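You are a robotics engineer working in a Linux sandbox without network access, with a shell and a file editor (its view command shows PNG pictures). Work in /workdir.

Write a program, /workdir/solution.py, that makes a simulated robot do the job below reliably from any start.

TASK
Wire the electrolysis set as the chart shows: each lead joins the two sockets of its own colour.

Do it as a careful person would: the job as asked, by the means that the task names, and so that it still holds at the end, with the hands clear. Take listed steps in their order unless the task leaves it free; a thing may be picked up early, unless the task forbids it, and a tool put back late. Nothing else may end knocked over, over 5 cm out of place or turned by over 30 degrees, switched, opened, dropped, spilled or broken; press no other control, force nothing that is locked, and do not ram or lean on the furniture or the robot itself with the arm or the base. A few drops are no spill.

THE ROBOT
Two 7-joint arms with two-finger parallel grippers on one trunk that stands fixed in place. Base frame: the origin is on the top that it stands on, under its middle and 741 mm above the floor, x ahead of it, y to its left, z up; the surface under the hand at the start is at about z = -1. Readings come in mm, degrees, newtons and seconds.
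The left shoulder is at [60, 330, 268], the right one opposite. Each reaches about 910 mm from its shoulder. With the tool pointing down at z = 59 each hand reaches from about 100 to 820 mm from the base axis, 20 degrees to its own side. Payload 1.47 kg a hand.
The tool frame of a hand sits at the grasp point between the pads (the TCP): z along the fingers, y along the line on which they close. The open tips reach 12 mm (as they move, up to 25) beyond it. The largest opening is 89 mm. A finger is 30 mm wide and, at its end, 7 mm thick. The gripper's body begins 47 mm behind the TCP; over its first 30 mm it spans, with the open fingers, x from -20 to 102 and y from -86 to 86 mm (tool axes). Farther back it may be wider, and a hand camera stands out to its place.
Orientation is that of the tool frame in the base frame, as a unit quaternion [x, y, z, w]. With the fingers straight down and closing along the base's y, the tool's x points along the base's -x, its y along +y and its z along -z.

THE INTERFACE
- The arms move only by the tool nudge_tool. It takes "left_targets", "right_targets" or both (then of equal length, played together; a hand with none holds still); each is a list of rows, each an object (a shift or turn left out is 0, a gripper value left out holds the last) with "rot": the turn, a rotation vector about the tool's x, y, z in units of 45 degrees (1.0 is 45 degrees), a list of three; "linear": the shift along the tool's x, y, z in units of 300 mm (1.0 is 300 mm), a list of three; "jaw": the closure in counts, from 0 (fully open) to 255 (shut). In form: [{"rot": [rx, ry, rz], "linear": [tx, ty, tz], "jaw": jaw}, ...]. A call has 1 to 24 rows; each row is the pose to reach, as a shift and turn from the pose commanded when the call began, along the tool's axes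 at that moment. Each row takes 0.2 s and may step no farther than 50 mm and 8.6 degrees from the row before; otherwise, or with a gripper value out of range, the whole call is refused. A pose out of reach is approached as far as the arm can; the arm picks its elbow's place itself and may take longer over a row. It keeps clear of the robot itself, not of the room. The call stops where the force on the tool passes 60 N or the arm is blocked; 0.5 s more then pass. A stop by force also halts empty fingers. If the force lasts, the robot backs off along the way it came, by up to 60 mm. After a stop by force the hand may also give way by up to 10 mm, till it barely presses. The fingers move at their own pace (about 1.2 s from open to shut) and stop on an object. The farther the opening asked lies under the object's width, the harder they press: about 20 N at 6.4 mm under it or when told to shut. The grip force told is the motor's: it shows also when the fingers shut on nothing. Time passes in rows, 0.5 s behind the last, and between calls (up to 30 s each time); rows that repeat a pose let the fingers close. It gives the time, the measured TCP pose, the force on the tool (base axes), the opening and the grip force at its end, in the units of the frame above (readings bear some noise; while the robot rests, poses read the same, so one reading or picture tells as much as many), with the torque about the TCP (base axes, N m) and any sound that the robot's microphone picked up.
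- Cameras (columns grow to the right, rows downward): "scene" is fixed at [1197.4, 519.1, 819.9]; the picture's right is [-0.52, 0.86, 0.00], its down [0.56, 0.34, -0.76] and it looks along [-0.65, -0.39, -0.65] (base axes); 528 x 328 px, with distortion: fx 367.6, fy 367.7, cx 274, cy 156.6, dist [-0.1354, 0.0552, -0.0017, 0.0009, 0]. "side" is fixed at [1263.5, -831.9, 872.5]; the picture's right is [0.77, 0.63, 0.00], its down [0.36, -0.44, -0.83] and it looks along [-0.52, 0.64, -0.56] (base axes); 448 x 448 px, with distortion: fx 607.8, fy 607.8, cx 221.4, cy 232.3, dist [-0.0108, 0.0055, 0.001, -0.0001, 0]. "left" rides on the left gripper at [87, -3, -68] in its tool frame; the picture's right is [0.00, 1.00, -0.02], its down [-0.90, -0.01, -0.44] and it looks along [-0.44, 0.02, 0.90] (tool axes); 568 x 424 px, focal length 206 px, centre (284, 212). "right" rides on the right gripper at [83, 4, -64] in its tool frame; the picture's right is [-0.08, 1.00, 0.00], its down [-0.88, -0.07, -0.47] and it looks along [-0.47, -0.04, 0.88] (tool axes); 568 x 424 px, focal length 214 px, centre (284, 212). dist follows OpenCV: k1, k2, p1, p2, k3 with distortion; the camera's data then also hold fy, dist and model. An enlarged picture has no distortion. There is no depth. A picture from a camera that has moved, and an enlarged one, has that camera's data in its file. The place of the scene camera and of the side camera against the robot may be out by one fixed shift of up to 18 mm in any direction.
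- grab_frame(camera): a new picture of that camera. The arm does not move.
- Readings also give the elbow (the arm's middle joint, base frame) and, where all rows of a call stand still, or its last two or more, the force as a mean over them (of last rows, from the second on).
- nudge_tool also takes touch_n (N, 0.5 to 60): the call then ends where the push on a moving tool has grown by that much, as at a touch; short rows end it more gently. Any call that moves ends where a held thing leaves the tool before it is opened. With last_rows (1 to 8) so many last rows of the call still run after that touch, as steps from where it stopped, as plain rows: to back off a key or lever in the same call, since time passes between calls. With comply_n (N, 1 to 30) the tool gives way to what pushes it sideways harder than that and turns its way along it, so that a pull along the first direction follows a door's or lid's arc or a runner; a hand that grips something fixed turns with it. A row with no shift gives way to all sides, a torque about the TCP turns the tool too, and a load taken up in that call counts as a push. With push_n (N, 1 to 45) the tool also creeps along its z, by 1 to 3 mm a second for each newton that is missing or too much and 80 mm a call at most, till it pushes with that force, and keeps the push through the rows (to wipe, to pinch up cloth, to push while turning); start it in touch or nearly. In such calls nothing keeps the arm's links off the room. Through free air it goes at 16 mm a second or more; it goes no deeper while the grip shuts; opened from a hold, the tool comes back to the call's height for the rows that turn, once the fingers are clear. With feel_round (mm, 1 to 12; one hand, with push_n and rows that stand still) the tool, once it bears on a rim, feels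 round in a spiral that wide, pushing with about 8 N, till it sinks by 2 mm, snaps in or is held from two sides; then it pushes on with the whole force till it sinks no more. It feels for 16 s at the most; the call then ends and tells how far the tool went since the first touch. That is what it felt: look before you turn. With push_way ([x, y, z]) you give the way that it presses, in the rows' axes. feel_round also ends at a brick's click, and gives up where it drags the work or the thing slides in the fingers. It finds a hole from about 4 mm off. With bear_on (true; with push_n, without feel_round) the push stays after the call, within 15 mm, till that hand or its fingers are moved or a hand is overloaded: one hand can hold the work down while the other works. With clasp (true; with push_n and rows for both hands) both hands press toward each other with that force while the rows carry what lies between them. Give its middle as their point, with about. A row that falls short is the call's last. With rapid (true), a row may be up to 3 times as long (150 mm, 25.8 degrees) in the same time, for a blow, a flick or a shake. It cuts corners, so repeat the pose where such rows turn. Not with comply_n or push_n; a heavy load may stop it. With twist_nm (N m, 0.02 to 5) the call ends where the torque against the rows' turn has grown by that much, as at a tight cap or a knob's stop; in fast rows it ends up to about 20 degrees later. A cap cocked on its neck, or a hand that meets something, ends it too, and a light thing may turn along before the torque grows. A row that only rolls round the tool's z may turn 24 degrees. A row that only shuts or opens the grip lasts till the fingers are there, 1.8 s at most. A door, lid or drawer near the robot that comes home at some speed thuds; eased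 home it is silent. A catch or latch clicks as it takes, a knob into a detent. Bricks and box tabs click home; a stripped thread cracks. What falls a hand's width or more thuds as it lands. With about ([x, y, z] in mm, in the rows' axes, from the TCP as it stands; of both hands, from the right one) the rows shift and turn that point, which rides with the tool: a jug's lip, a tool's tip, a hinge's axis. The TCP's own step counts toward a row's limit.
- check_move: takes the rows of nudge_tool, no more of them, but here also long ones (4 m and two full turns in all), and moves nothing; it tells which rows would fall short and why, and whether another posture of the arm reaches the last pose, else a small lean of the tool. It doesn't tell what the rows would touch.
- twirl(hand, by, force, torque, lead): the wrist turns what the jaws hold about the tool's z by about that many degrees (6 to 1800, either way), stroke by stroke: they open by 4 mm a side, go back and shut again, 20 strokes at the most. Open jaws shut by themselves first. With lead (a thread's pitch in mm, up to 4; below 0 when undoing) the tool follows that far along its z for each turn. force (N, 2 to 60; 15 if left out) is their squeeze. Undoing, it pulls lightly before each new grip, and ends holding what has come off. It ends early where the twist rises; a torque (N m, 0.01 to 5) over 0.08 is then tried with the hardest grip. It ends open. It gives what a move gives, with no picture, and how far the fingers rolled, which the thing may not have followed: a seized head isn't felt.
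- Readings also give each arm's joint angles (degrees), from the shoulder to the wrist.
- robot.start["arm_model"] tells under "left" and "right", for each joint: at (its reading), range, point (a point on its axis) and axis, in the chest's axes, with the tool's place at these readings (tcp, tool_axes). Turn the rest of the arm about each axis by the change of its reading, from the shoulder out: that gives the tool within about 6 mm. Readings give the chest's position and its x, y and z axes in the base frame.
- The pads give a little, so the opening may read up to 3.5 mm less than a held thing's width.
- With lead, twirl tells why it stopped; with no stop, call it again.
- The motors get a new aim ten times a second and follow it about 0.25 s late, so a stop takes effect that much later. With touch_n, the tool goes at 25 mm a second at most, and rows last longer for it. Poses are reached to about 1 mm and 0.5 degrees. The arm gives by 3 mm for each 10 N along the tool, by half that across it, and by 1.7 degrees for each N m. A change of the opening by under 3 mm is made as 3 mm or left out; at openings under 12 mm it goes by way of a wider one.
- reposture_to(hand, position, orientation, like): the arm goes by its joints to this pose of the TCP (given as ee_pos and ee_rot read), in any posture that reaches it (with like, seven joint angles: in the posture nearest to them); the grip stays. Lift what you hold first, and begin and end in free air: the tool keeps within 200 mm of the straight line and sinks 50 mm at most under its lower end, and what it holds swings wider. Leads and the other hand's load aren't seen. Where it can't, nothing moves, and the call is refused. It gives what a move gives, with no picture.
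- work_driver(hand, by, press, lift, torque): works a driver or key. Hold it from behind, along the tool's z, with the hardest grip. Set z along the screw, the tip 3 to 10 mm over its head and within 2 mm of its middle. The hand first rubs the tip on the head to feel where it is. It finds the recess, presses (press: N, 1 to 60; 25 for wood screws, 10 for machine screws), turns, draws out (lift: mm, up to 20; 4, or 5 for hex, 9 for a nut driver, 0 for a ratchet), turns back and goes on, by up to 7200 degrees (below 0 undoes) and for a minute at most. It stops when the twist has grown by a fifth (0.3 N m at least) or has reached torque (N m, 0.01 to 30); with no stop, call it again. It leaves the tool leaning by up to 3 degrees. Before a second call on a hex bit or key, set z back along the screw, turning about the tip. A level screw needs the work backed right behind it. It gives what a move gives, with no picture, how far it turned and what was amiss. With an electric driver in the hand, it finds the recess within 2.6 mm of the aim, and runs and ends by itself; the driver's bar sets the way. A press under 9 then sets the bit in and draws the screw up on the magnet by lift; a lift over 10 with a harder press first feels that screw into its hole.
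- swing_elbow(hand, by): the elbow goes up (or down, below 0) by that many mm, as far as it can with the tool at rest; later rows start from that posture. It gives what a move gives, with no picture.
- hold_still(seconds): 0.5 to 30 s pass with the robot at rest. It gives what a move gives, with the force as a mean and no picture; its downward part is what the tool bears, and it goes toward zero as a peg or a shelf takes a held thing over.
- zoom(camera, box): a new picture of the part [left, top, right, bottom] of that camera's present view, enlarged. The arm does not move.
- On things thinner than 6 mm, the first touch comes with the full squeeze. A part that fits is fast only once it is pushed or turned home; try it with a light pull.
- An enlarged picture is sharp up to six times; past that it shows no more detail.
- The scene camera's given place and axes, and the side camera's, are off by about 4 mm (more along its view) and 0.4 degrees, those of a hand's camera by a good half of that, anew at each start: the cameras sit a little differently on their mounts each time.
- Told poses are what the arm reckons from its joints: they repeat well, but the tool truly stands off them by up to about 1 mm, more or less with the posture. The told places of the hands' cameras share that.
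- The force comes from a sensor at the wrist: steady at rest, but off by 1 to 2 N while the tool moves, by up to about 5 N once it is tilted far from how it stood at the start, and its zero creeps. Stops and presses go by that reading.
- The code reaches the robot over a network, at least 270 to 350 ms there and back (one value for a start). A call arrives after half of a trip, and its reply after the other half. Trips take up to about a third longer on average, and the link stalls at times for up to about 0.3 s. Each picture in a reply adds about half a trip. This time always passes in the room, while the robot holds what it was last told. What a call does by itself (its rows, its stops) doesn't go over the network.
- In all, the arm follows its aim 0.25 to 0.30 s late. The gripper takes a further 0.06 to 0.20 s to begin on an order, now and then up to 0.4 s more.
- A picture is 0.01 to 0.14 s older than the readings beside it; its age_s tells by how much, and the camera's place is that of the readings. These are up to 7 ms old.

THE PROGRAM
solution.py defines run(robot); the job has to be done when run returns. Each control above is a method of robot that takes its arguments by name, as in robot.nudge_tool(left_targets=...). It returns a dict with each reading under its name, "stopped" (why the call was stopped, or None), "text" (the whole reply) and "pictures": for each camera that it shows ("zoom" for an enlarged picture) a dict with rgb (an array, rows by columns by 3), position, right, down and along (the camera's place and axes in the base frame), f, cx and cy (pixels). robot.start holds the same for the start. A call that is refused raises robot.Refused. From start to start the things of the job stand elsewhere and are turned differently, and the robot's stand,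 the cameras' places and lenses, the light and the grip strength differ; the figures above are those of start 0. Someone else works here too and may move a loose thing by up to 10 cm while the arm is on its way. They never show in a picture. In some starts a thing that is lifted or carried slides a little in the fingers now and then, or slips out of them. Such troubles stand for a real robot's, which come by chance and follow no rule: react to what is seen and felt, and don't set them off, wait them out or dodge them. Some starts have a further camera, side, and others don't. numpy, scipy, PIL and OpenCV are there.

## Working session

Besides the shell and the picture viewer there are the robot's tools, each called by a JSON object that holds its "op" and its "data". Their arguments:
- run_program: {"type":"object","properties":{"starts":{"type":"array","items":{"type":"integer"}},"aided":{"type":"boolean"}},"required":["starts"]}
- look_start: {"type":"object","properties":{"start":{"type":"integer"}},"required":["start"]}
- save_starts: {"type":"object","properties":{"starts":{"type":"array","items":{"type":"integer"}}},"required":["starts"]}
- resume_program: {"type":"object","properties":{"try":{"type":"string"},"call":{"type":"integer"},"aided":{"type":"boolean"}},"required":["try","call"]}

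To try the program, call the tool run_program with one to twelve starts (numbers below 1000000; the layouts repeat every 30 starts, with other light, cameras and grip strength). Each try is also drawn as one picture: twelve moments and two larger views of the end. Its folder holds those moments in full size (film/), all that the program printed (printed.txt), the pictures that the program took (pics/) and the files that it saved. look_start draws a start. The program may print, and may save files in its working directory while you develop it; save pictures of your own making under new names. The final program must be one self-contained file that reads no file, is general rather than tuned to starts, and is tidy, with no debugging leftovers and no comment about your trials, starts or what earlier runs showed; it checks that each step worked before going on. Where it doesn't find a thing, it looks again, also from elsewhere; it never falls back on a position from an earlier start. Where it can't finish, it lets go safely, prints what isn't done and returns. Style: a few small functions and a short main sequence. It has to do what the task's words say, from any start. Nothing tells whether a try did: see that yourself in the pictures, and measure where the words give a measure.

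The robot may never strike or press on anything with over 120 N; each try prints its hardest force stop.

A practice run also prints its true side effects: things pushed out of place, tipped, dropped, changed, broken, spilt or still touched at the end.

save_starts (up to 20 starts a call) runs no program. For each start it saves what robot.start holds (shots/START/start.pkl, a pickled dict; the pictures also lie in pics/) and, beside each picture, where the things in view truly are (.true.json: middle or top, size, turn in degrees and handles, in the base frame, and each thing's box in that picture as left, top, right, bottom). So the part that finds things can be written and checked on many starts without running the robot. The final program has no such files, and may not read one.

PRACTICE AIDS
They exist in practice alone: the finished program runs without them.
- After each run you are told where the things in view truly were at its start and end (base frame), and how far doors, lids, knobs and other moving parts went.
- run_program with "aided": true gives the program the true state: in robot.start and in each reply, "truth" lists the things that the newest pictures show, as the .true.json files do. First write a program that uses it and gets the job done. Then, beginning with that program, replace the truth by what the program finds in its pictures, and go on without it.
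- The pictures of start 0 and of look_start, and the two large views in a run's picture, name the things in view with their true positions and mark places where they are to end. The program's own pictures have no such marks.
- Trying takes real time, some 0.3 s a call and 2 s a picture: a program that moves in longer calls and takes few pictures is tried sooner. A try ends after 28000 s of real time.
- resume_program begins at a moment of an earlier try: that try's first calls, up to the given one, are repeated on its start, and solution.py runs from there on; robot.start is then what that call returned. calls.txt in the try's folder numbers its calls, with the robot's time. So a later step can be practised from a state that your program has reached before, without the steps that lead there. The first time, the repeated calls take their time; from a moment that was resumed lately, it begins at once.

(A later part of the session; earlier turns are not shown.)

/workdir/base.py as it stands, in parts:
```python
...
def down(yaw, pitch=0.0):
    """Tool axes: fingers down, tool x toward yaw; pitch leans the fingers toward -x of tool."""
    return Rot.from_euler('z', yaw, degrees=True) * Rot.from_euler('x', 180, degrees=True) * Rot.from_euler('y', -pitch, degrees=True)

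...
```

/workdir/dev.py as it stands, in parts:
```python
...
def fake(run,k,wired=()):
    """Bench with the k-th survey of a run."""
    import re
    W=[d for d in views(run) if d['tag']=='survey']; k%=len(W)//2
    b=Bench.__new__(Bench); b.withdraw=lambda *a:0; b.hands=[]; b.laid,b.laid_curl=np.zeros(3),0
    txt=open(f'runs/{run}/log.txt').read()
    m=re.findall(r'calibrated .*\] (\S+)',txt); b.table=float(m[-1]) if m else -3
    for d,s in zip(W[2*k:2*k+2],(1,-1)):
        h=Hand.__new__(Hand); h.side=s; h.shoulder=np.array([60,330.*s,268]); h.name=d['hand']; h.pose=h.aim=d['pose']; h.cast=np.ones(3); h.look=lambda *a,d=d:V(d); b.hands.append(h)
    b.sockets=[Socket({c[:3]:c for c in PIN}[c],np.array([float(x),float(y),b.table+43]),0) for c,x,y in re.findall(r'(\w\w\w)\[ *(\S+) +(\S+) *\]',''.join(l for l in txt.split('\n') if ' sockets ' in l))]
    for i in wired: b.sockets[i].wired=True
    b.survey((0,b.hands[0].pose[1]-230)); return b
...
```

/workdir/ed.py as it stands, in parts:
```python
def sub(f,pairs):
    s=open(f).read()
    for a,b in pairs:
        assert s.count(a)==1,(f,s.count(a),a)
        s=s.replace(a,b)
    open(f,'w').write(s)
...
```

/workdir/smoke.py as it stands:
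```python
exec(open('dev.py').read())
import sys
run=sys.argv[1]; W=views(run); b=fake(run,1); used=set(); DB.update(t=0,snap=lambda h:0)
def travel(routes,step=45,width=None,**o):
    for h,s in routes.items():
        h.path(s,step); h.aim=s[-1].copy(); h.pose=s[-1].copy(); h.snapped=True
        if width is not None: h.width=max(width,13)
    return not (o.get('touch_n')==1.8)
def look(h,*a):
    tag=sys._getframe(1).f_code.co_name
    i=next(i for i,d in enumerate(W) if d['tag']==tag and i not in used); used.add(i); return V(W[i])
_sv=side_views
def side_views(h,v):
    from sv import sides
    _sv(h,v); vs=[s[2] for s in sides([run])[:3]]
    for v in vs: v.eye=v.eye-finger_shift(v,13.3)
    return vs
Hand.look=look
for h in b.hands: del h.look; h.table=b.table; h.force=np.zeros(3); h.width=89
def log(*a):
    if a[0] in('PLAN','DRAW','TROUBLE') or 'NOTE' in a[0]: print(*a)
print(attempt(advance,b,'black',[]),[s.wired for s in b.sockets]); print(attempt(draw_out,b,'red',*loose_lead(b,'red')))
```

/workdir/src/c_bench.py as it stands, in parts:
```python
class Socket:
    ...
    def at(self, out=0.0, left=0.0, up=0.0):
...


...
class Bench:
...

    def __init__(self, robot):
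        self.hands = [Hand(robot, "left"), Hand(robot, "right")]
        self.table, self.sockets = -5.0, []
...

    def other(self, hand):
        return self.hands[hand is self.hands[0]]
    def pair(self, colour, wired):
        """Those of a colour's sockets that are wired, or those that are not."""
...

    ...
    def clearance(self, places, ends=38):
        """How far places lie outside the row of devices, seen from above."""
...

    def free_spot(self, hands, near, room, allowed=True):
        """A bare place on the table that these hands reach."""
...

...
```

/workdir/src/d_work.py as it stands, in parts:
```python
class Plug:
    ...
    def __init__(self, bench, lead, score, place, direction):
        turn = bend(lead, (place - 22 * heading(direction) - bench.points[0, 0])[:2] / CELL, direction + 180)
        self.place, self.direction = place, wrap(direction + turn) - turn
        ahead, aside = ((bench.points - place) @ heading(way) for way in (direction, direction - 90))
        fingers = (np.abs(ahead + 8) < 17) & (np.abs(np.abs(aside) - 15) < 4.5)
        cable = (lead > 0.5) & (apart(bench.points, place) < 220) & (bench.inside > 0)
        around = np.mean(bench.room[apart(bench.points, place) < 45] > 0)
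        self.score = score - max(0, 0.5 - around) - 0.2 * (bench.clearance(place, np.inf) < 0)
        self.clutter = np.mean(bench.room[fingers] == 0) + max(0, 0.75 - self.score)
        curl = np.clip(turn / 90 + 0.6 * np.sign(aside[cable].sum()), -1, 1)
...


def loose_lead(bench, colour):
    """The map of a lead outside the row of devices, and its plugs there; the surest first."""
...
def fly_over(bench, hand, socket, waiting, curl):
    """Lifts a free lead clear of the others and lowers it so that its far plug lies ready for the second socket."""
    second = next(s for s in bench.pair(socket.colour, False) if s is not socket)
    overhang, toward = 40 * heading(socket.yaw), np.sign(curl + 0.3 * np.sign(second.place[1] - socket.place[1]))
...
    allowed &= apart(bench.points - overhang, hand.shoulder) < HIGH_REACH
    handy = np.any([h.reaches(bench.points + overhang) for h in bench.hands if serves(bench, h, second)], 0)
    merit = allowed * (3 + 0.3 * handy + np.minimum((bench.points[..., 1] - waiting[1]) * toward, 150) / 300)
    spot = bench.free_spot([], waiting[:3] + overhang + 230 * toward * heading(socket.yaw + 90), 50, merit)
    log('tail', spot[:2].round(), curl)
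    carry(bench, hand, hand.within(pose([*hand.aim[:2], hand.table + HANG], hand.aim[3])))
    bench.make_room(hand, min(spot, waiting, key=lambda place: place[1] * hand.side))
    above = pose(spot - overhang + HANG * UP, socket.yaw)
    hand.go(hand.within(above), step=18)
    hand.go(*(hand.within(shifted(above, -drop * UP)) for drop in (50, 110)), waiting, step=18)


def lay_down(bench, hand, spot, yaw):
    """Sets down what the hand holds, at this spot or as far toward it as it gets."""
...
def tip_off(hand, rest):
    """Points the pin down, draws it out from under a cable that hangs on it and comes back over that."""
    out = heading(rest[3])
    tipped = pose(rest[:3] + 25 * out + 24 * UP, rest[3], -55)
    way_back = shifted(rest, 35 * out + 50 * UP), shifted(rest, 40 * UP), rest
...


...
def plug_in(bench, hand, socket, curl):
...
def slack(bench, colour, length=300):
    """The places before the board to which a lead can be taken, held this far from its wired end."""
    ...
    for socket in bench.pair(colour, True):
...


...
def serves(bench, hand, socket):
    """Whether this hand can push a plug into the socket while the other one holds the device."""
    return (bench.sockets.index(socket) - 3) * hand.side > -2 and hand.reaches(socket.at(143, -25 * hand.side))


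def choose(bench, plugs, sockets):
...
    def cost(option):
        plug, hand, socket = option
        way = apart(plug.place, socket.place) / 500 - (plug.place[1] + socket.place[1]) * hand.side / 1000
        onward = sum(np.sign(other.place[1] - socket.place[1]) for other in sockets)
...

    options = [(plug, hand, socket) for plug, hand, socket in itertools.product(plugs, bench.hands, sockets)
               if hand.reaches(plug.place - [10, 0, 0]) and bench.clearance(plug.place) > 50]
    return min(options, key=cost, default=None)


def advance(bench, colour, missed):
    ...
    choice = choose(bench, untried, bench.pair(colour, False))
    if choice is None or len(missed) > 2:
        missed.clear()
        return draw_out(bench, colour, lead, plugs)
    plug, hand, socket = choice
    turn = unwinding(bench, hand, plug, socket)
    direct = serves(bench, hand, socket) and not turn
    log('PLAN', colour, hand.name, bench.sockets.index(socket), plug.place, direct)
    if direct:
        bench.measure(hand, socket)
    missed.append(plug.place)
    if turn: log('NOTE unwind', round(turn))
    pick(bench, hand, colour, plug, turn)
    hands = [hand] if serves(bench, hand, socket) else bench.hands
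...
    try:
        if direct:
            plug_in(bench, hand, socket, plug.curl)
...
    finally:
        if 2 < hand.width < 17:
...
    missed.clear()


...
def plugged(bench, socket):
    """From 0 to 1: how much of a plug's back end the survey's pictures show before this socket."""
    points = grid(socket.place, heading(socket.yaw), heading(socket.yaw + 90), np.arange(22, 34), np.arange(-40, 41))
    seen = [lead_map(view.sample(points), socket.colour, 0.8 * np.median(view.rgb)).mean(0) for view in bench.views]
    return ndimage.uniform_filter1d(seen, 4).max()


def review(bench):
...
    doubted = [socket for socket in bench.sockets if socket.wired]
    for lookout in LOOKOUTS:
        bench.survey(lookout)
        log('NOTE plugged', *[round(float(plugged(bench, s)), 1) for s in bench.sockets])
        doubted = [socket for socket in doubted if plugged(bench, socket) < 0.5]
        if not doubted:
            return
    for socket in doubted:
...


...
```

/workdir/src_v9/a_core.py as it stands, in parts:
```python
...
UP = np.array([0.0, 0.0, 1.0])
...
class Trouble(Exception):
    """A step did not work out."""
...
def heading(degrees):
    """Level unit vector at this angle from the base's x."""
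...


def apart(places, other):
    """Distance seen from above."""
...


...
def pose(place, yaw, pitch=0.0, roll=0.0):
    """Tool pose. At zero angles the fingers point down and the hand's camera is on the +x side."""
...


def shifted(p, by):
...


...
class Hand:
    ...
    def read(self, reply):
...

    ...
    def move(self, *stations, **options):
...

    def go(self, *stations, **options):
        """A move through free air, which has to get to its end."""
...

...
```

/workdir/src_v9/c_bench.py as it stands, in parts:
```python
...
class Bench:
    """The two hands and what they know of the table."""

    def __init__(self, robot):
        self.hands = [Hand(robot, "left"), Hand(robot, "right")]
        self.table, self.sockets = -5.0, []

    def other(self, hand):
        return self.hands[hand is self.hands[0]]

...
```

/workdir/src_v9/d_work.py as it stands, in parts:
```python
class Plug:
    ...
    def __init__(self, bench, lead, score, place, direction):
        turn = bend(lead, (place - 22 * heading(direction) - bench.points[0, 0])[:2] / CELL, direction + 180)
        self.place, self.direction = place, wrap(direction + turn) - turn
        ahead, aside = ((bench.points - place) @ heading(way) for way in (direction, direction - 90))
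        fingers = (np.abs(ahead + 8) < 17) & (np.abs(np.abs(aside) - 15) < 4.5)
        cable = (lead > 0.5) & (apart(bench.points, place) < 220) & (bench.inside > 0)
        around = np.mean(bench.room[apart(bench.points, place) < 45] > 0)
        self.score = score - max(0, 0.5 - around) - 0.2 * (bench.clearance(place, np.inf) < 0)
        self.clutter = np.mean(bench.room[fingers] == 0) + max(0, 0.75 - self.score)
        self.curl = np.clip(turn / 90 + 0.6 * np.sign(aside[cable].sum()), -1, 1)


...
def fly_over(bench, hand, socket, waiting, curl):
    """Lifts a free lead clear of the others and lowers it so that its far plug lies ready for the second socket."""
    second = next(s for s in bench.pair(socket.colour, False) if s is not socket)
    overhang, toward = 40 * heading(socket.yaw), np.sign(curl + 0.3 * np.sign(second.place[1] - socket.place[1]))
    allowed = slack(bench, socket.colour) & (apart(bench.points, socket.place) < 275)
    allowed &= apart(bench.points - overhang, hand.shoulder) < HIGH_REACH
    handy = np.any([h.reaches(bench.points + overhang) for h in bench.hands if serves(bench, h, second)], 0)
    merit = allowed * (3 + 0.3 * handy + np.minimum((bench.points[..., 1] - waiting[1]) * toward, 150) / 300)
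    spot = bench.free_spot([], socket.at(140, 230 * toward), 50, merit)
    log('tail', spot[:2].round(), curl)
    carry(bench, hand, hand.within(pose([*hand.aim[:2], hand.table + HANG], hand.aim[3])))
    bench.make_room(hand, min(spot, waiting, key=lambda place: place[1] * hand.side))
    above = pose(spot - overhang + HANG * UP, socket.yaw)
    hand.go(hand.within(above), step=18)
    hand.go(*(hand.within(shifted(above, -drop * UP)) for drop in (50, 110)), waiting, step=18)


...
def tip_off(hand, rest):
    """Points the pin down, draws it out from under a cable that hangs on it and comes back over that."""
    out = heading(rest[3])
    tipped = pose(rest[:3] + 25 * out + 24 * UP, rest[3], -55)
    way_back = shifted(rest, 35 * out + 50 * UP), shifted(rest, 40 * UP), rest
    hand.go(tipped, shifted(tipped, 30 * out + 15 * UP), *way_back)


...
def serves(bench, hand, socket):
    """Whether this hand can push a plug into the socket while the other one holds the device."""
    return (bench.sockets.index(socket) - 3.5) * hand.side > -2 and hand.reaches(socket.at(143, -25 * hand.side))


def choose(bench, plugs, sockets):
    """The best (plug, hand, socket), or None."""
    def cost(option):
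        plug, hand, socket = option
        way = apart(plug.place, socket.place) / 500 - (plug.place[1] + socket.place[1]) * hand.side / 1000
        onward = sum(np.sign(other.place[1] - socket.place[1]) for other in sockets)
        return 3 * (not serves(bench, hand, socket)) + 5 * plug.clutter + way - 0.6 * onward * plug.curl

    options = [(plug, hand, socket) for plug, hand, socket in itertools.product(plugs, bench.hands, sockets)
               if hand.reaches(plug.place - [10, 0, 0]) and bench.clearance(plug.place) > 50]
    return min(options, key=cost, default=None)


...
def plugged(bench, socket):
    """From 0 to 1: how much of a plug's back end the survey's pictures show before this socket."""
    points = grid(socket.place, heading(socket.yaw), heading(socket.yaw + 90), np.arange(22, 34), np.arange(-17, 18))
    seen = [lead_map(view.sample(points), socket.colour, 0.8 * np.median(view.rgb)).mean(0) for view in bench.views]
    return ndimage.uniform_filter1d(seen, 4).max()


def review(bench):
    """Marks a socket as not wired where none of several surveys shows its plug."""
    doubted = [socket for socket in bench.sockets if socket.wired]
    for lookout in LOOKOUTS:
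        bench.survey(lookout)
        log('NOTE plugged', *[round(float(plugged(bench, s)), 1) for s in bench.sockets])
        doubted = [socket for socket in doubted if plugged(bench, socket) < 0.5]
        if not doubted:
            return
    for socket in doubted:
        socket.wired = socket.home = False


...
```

View /workdir/v/g.jpg

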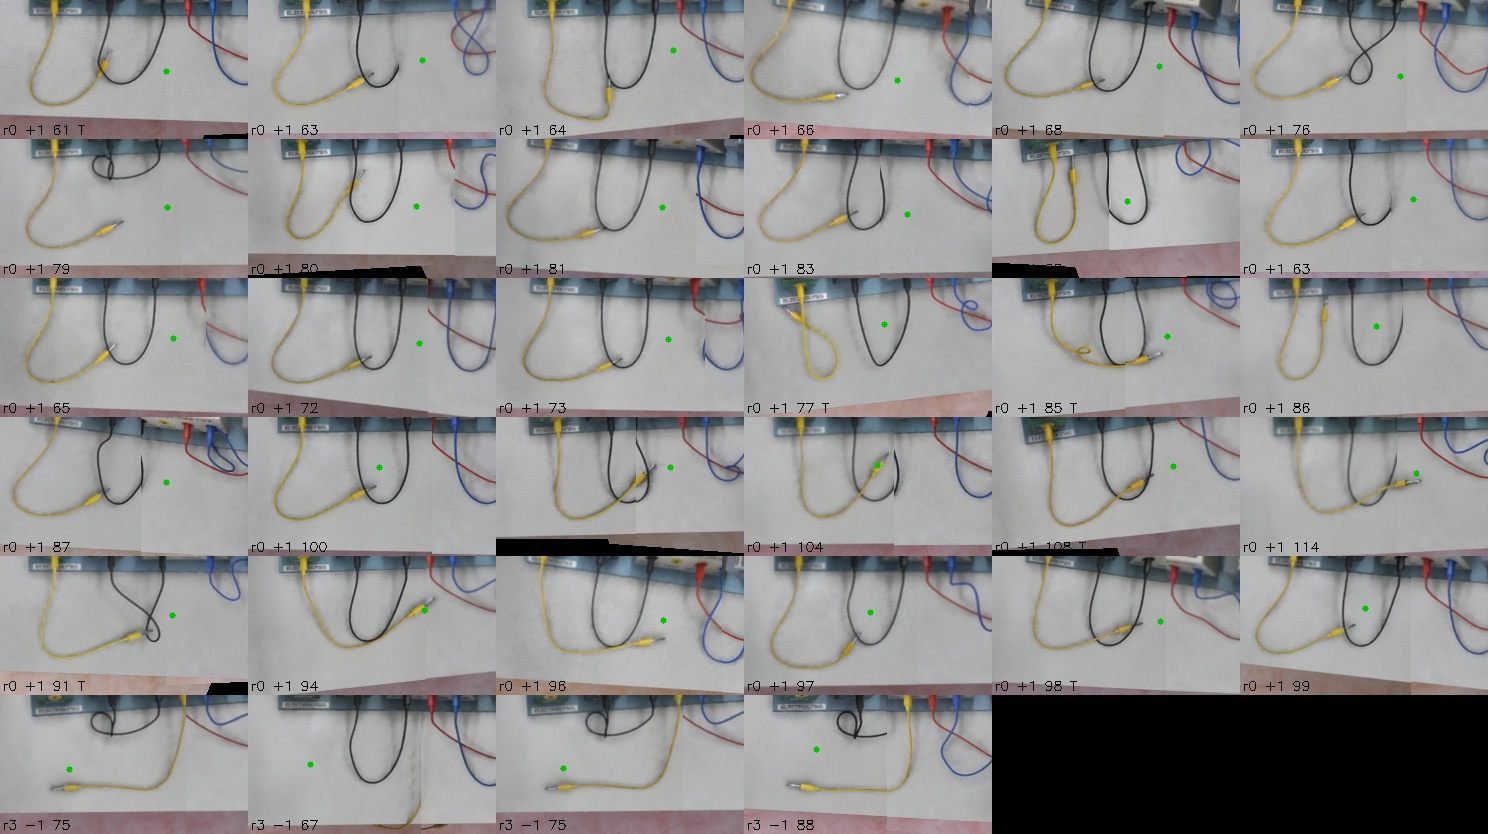

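```bash
cd /workdir && python3 - <<'E'
from ed import *
sub('src/c_bench.py',[("        self.table, self.sockets = -5.0, []\n","        self.table, self.sockets = -5.0, []\n        self.laid, self.laid_curl = np.zeros(3), 0.0\n"),
('''"""The two hands and what they know of the table."""''','''"""The two hands and what they know of the table; laid is where a plug was last set down."""''')])
sub('src/d_work.py',[
('''        self.curl = np.clip(turn / 90 + 0.6 * np.sign(aside[cable].sum()), -1, 1)
''','''        curl = np.clip(turn / 90 + 0.6 * np.sign(aside[cable].sum()), -1, 1)
        self.curl = bench.laid_curl if apart(place, bench.laid) < 40 else curl
'''),
('''    allowed = slack(bench, socket.colour) & (apart(bench.points, socket.place) < 275)
''','''    allowed = slack(bench, socket.colour) & (apart(bench.points, waiting[:3] - 100 * heading(socket.yaw)) < 275)
'''),
("socket.at(140, 230 * toward), 50, merit)","waiting[:3] + overhang + 230 * toward * heading(socket.yaw + 90), 50, merit)"),
('''    hand.go(tipped, shifted(tipped, 30 * out + 15 * UP), *way_back)
''','''    if not hand.move(tipped, shifted(tipped, 30 * out + 15 * UP), step=4, touch_n=3):
        hand.move(rest, step=10)
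        raise Trouble("a cable was caught in the fingers")
    hand.go(*way_back)
'''),
("(bench.sockets.index(socket) - 3.5) * hand.side > -2","(bench.sockets.index(socket) - 3) * hand.side > -2"),
('''    """The best (plug, hand, socket), or None."""''','''    """The best (plug, hand, socket), or None. The far plug should fall toward its socket and clear of wired leads."""'''),
('''        return 3 * (not serves(bench, hand, socket)) + 5 * plug.clutter + way - 0.6 * onward * plug.curl
''','''        crowd = sum(max(0, 110 - apart(s.place, socket.at(0, 230 * onward))) for s in bench.sockets if s.wired) / 80
        return 3 * (not serves(bench, hand, socket)) + 5 * plug.clutter + way + crowd - 0.7 * onward * plug.curl
'''),
('''    try:
        if direct:
            plug_in(bench, hand, socket, plug.curl)
    finally:
        if 2 < hand.width < 17:
            hands = [hand] if serves(bench, hand, socket) else bench.hands
            yaw = np.clip(hand.aim[3] + turn, -125, 125) if turn else socket.yaw
            lay_down(bench, hand, bench.free_spot(hands, socket.at(130), 40, slack(bench, colour)), yaw)
''','''    hands = [hand] if serves(bench, hand, socket) else bench.hands
    spot = bench.free_spot(hands, socket.at(130), 40, slack(bench, colour))
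    try:
        if direct:
            plug_in(bench, hand, socket, plug.curl)
        elif not bench.pair(colour, True):
            fly_over(bench, hand, socket, pose(spot + [-20, 100 * hand.side, 110], socket.yaw), hand.side)
    finally:
        if 2 < hand.width < 17:
            bench.laid, bench.laid_curl = spot, plug.curl
            lay_down(bench, hand, spot, np.clip(hand.aim[3] + turn, -125, 125) if turn else socket.yaw)
'''),
("np.arange(22, 34), np.arange(-17, 18))","np.arange(22, 34), np.arange(-40, 41))"),
('''    """Marks a socket as not wired where none of several surveys shows its plug."""''','''    """Marks the sockets whose plugs none of several surveys shows. One that had snapped in needs a loose plug too."""'''),
('''        socket.wired = socket.home = False
''','''        loose = any(p.score > 0.7 and bench.clearance(p.place) > 50 for p in loose_lead(bench, socket.colour)[1])
        socket.wired, socket.home = socket.home and not loose, False
''')])
sub('dev.py',[("b.hands=[]\n","b.hands=[]; b.laid,b.laid_curl=np.zeros(3),0\n")])
E
sh mk.sh; python3 smoke.py 032_start64; cat > t27.py <<'E'
exec(open('dev.py').read())
for d in sorted(glob.glob('runs/03[47]*')):
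    r=d[5:]; b=fake(r,1); e=[plugged(b,s) for s in b.sockets]; out=[]
    for c,w in (('black',()),('red',(1,2)),('blue',(4,7)),('yellow',(5,6))):
        for i in w: b.sockets[i].wired=True
        ch=choose(b,loose_lead(b,c)[1],b.pair(c,False))
        out.append('%s%d%+.0f%s'%(ch[1].name[0],b.sockets.index(ch[2]),ch[0].curl,' ' if serves(b,*ch[1:]) else '*') if ch else '-')
    b=fake(r,-1); print(r[9:],*out,'empty',np.round(e,1),'full %.1f'%min(plugged(b,s) for s in b.sockets))
E
python3 t27.py
```

```text
PLAN black right 2 [625.   95.   -0.4] True
True [False, False, True, False, False, False, False, False]
DRAW red left [562.5  228.75  -0.4 ] -83.64128545040438 259.35646900175857 [567.5  418.75  -7.4 ] False
True
62 l2-1  l4+1  r5+1* r0+1  empty [0.  0.1 0.1 0.  0.  0.1 0.1 0. ] full 0.9
63 l2-1  l7-1  r5+1* r3-1  empty [0.  0.1 0.1 0.  0.  0.1 0.1 0. ] full 0.9
65 r1+1  l7-1  r5+1* r3-1  empty [0.  0.  0.  0.  0.  0.3 0.3 0. ] full 0.9
67 l2-1  l4+1  r5+1* r3-1  empty [0.  0.3 0.8 0.  0.  0.  0.  0. ] full 0.0
72 l2-1  l7-1  r5+1* r3-1  empty [0.  0.1 0.3 0.  0.  0.2 0.2 0. ] full 1.0
73 r2-1  l7-1  r5+1* r3-1  empty [0.  0.  0.  0.  0.  0.2 0.2 0. ] full 1.0
75 r2-1  l7-1  r5+1* r3-1  empty [0.  0.1 0.3 0.  0.  0.1 0.2 0. ] full 1.0
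77 l2-1* l7-1  r6-1* r3-1  empty [0.  0.  0.  0.  0.  0.1 0.2 0.  0.  0.  0.  0.  0.  0.1 0.2 0.  0.  0.  0.  0.  0.  0.1 0.2 0. ] full 0.6
85 l2-1  l7-1  r5+1* r0+1  empty [0.  0.4 0.2 0.  0.  0.3 0.3 0. ] full 1.0
86 l2-1  l7-1  r29+1* r3-1  empty [0.  0.1 0.1 0.  0.  0.2 0.2 0.  0.  0.  0.  0.  0.  0.2 0.2 0.  0.  0.2 0.2 0.  0.  0.2 0.2 0.  0.  0.6 0.5 0.  0.  0.2 0.2 0. ] full 0.8
87 l2-1  l7-1  r5+1* r3-1  empty [0.  0.2 0.1 0.  0.  0.1 0.1 0. ] full 1.0
88 l2-1  l7-1  r5+1* r3-1  empty [0.  0.1 0.1 0.  0.  0.2 0.2 0. ] full 1.0
100 r2-1  l7-1  r5+1* r3-1  empty [0.  0.2 0.4 0.  0.  0.1 0.2 0. ] full 1.0
101 l2-1  l7-1  r5+1* r3-1  empty [0.  0.2 0.1 0.  0.  0.  0.  0. ] full 0.5
104 l2-1  l7-1  r5+1* r3-1  empty [0.  0.1 0.  0.  0.  0.1 0.2 0. ] full 1.0
108 r2-1  l7-1  r5+1* r3-0  empty [0.  0.1 0.3 0.  0.  0.2 0.2 0. ] full 1.0
114 l2-1  l7-1  r5+1* r3-1  empty [0.  0.1 0.1 0.  0.  0.  0.  0. ] full 1.0
90 l2-1  l7-1  r5+1* r3-1  empty [0.  0.4 0.4 0.  0.  0.2 0.2 0. ] full 1.0
91 l2-1* l7-1  r5+1* r3-1  empty [0.  0.  0.  0.  0.  0.2 0.2 0. ] full 0.0
94 r2-1  l7-1  r5+1* r3-1  empty [0.  0.1 0.1 0.  0.  0.1 0.1 0. ] full 0.9
96 r2-1  l7-1  r6-1* r3-1  empty [0.  0.  0.2 0.  0.  0.2 0.2 0. ] full 0.9
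97 l2-1  l7-1  r5+1* r3-1  empty [0.  0.  0.3 0.  0.  0.2 0.2 0. ] full 1.0
98 l9+1* l7-1  r13+1* r0+1  empty [0.  0.1 0.2 0.  0.  0.  0.  0.  0.  0.2 0.5 0.  0.  0.  0.  0. ] full 0.9
99 l2-1  l7-1  r6-1* r0+1  empty [0.  0.1 0.7 0.  0.  0.2 0.1 0. ] full 1.0
```

```bash
cd /workdir && sed -i 's/np.arange(22, 34), np.arange(-40, 41))/np.arange(22, 34), np.arange(-24, 25))/' src/d_work.py && python3 t27.py | awk '{m=0; for(i=7;i<NF-1;i++){v=$i; gsub(/[\[\]]/,"",v); if(v+0>m)m=v+0}; printf "%s:%.1f/%s ",$1,m,$NF}'; echo; sh mk.sh; python3 smoke.py 032_start64; python3 smoke.py 037_start91; rm -rf src_v10; cp -r src src_v10
```

```text
62:0.1/0.9 63:0.1/0.9 65:0.3/0.9 67:0.8/0.0 72:0.2/1.0 73:0.2/1.0 75:0.3/1.0 77:0.2/0.6 85:0.3/1.0 86:0.6/0.8 87:0.1/1.0 88:0.2/1.0 100:0.4/1.0 101:0.2/0.0 104:0.2/1.0 108:0.3/1.0 114:0.1/1.0 90:0.4/1.0 91:0.2/0.0 94:0.1/0.9 96:0.2/0.9 97:0.3/1.0 98:0.5/0.9 99:0.7/1.0 
PLAN black right 2 [625.   95.   -0.4] True
True [False, False, True, False, False, False, False, False]
DRAW red left [562.5  228.75  -0.4 ] -83.64128545040438 259.35646900175857 [567.5  418.75  -7.4 ] False
True
PLAN black left 2 [572.5  246.25   5.2 ] False
True [False, False, False, False, False, False, False, False]
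DRAW red left [677.5 242.5   5.2] -78.80040924170586 154.0874484421567 [660.  107.5  -1.8] False
True
```

```bash
cd /workdir && sed -i 's/np.arange(-24, 25))\n    seen/X/; s/np.arange(22, 34), np.arange(-24, 25))/np.arange(22, 34), np.arange(-40, 41))/' src/d_work.py && sh mk.sh && rm -rf src_v10 && cp -r src src_v10 && grep -n "arange(-40, 41)" solution.py | cut -c1-60
```

```text
1112:    points = grid(socket.place, heading(socket.yaw), he
```

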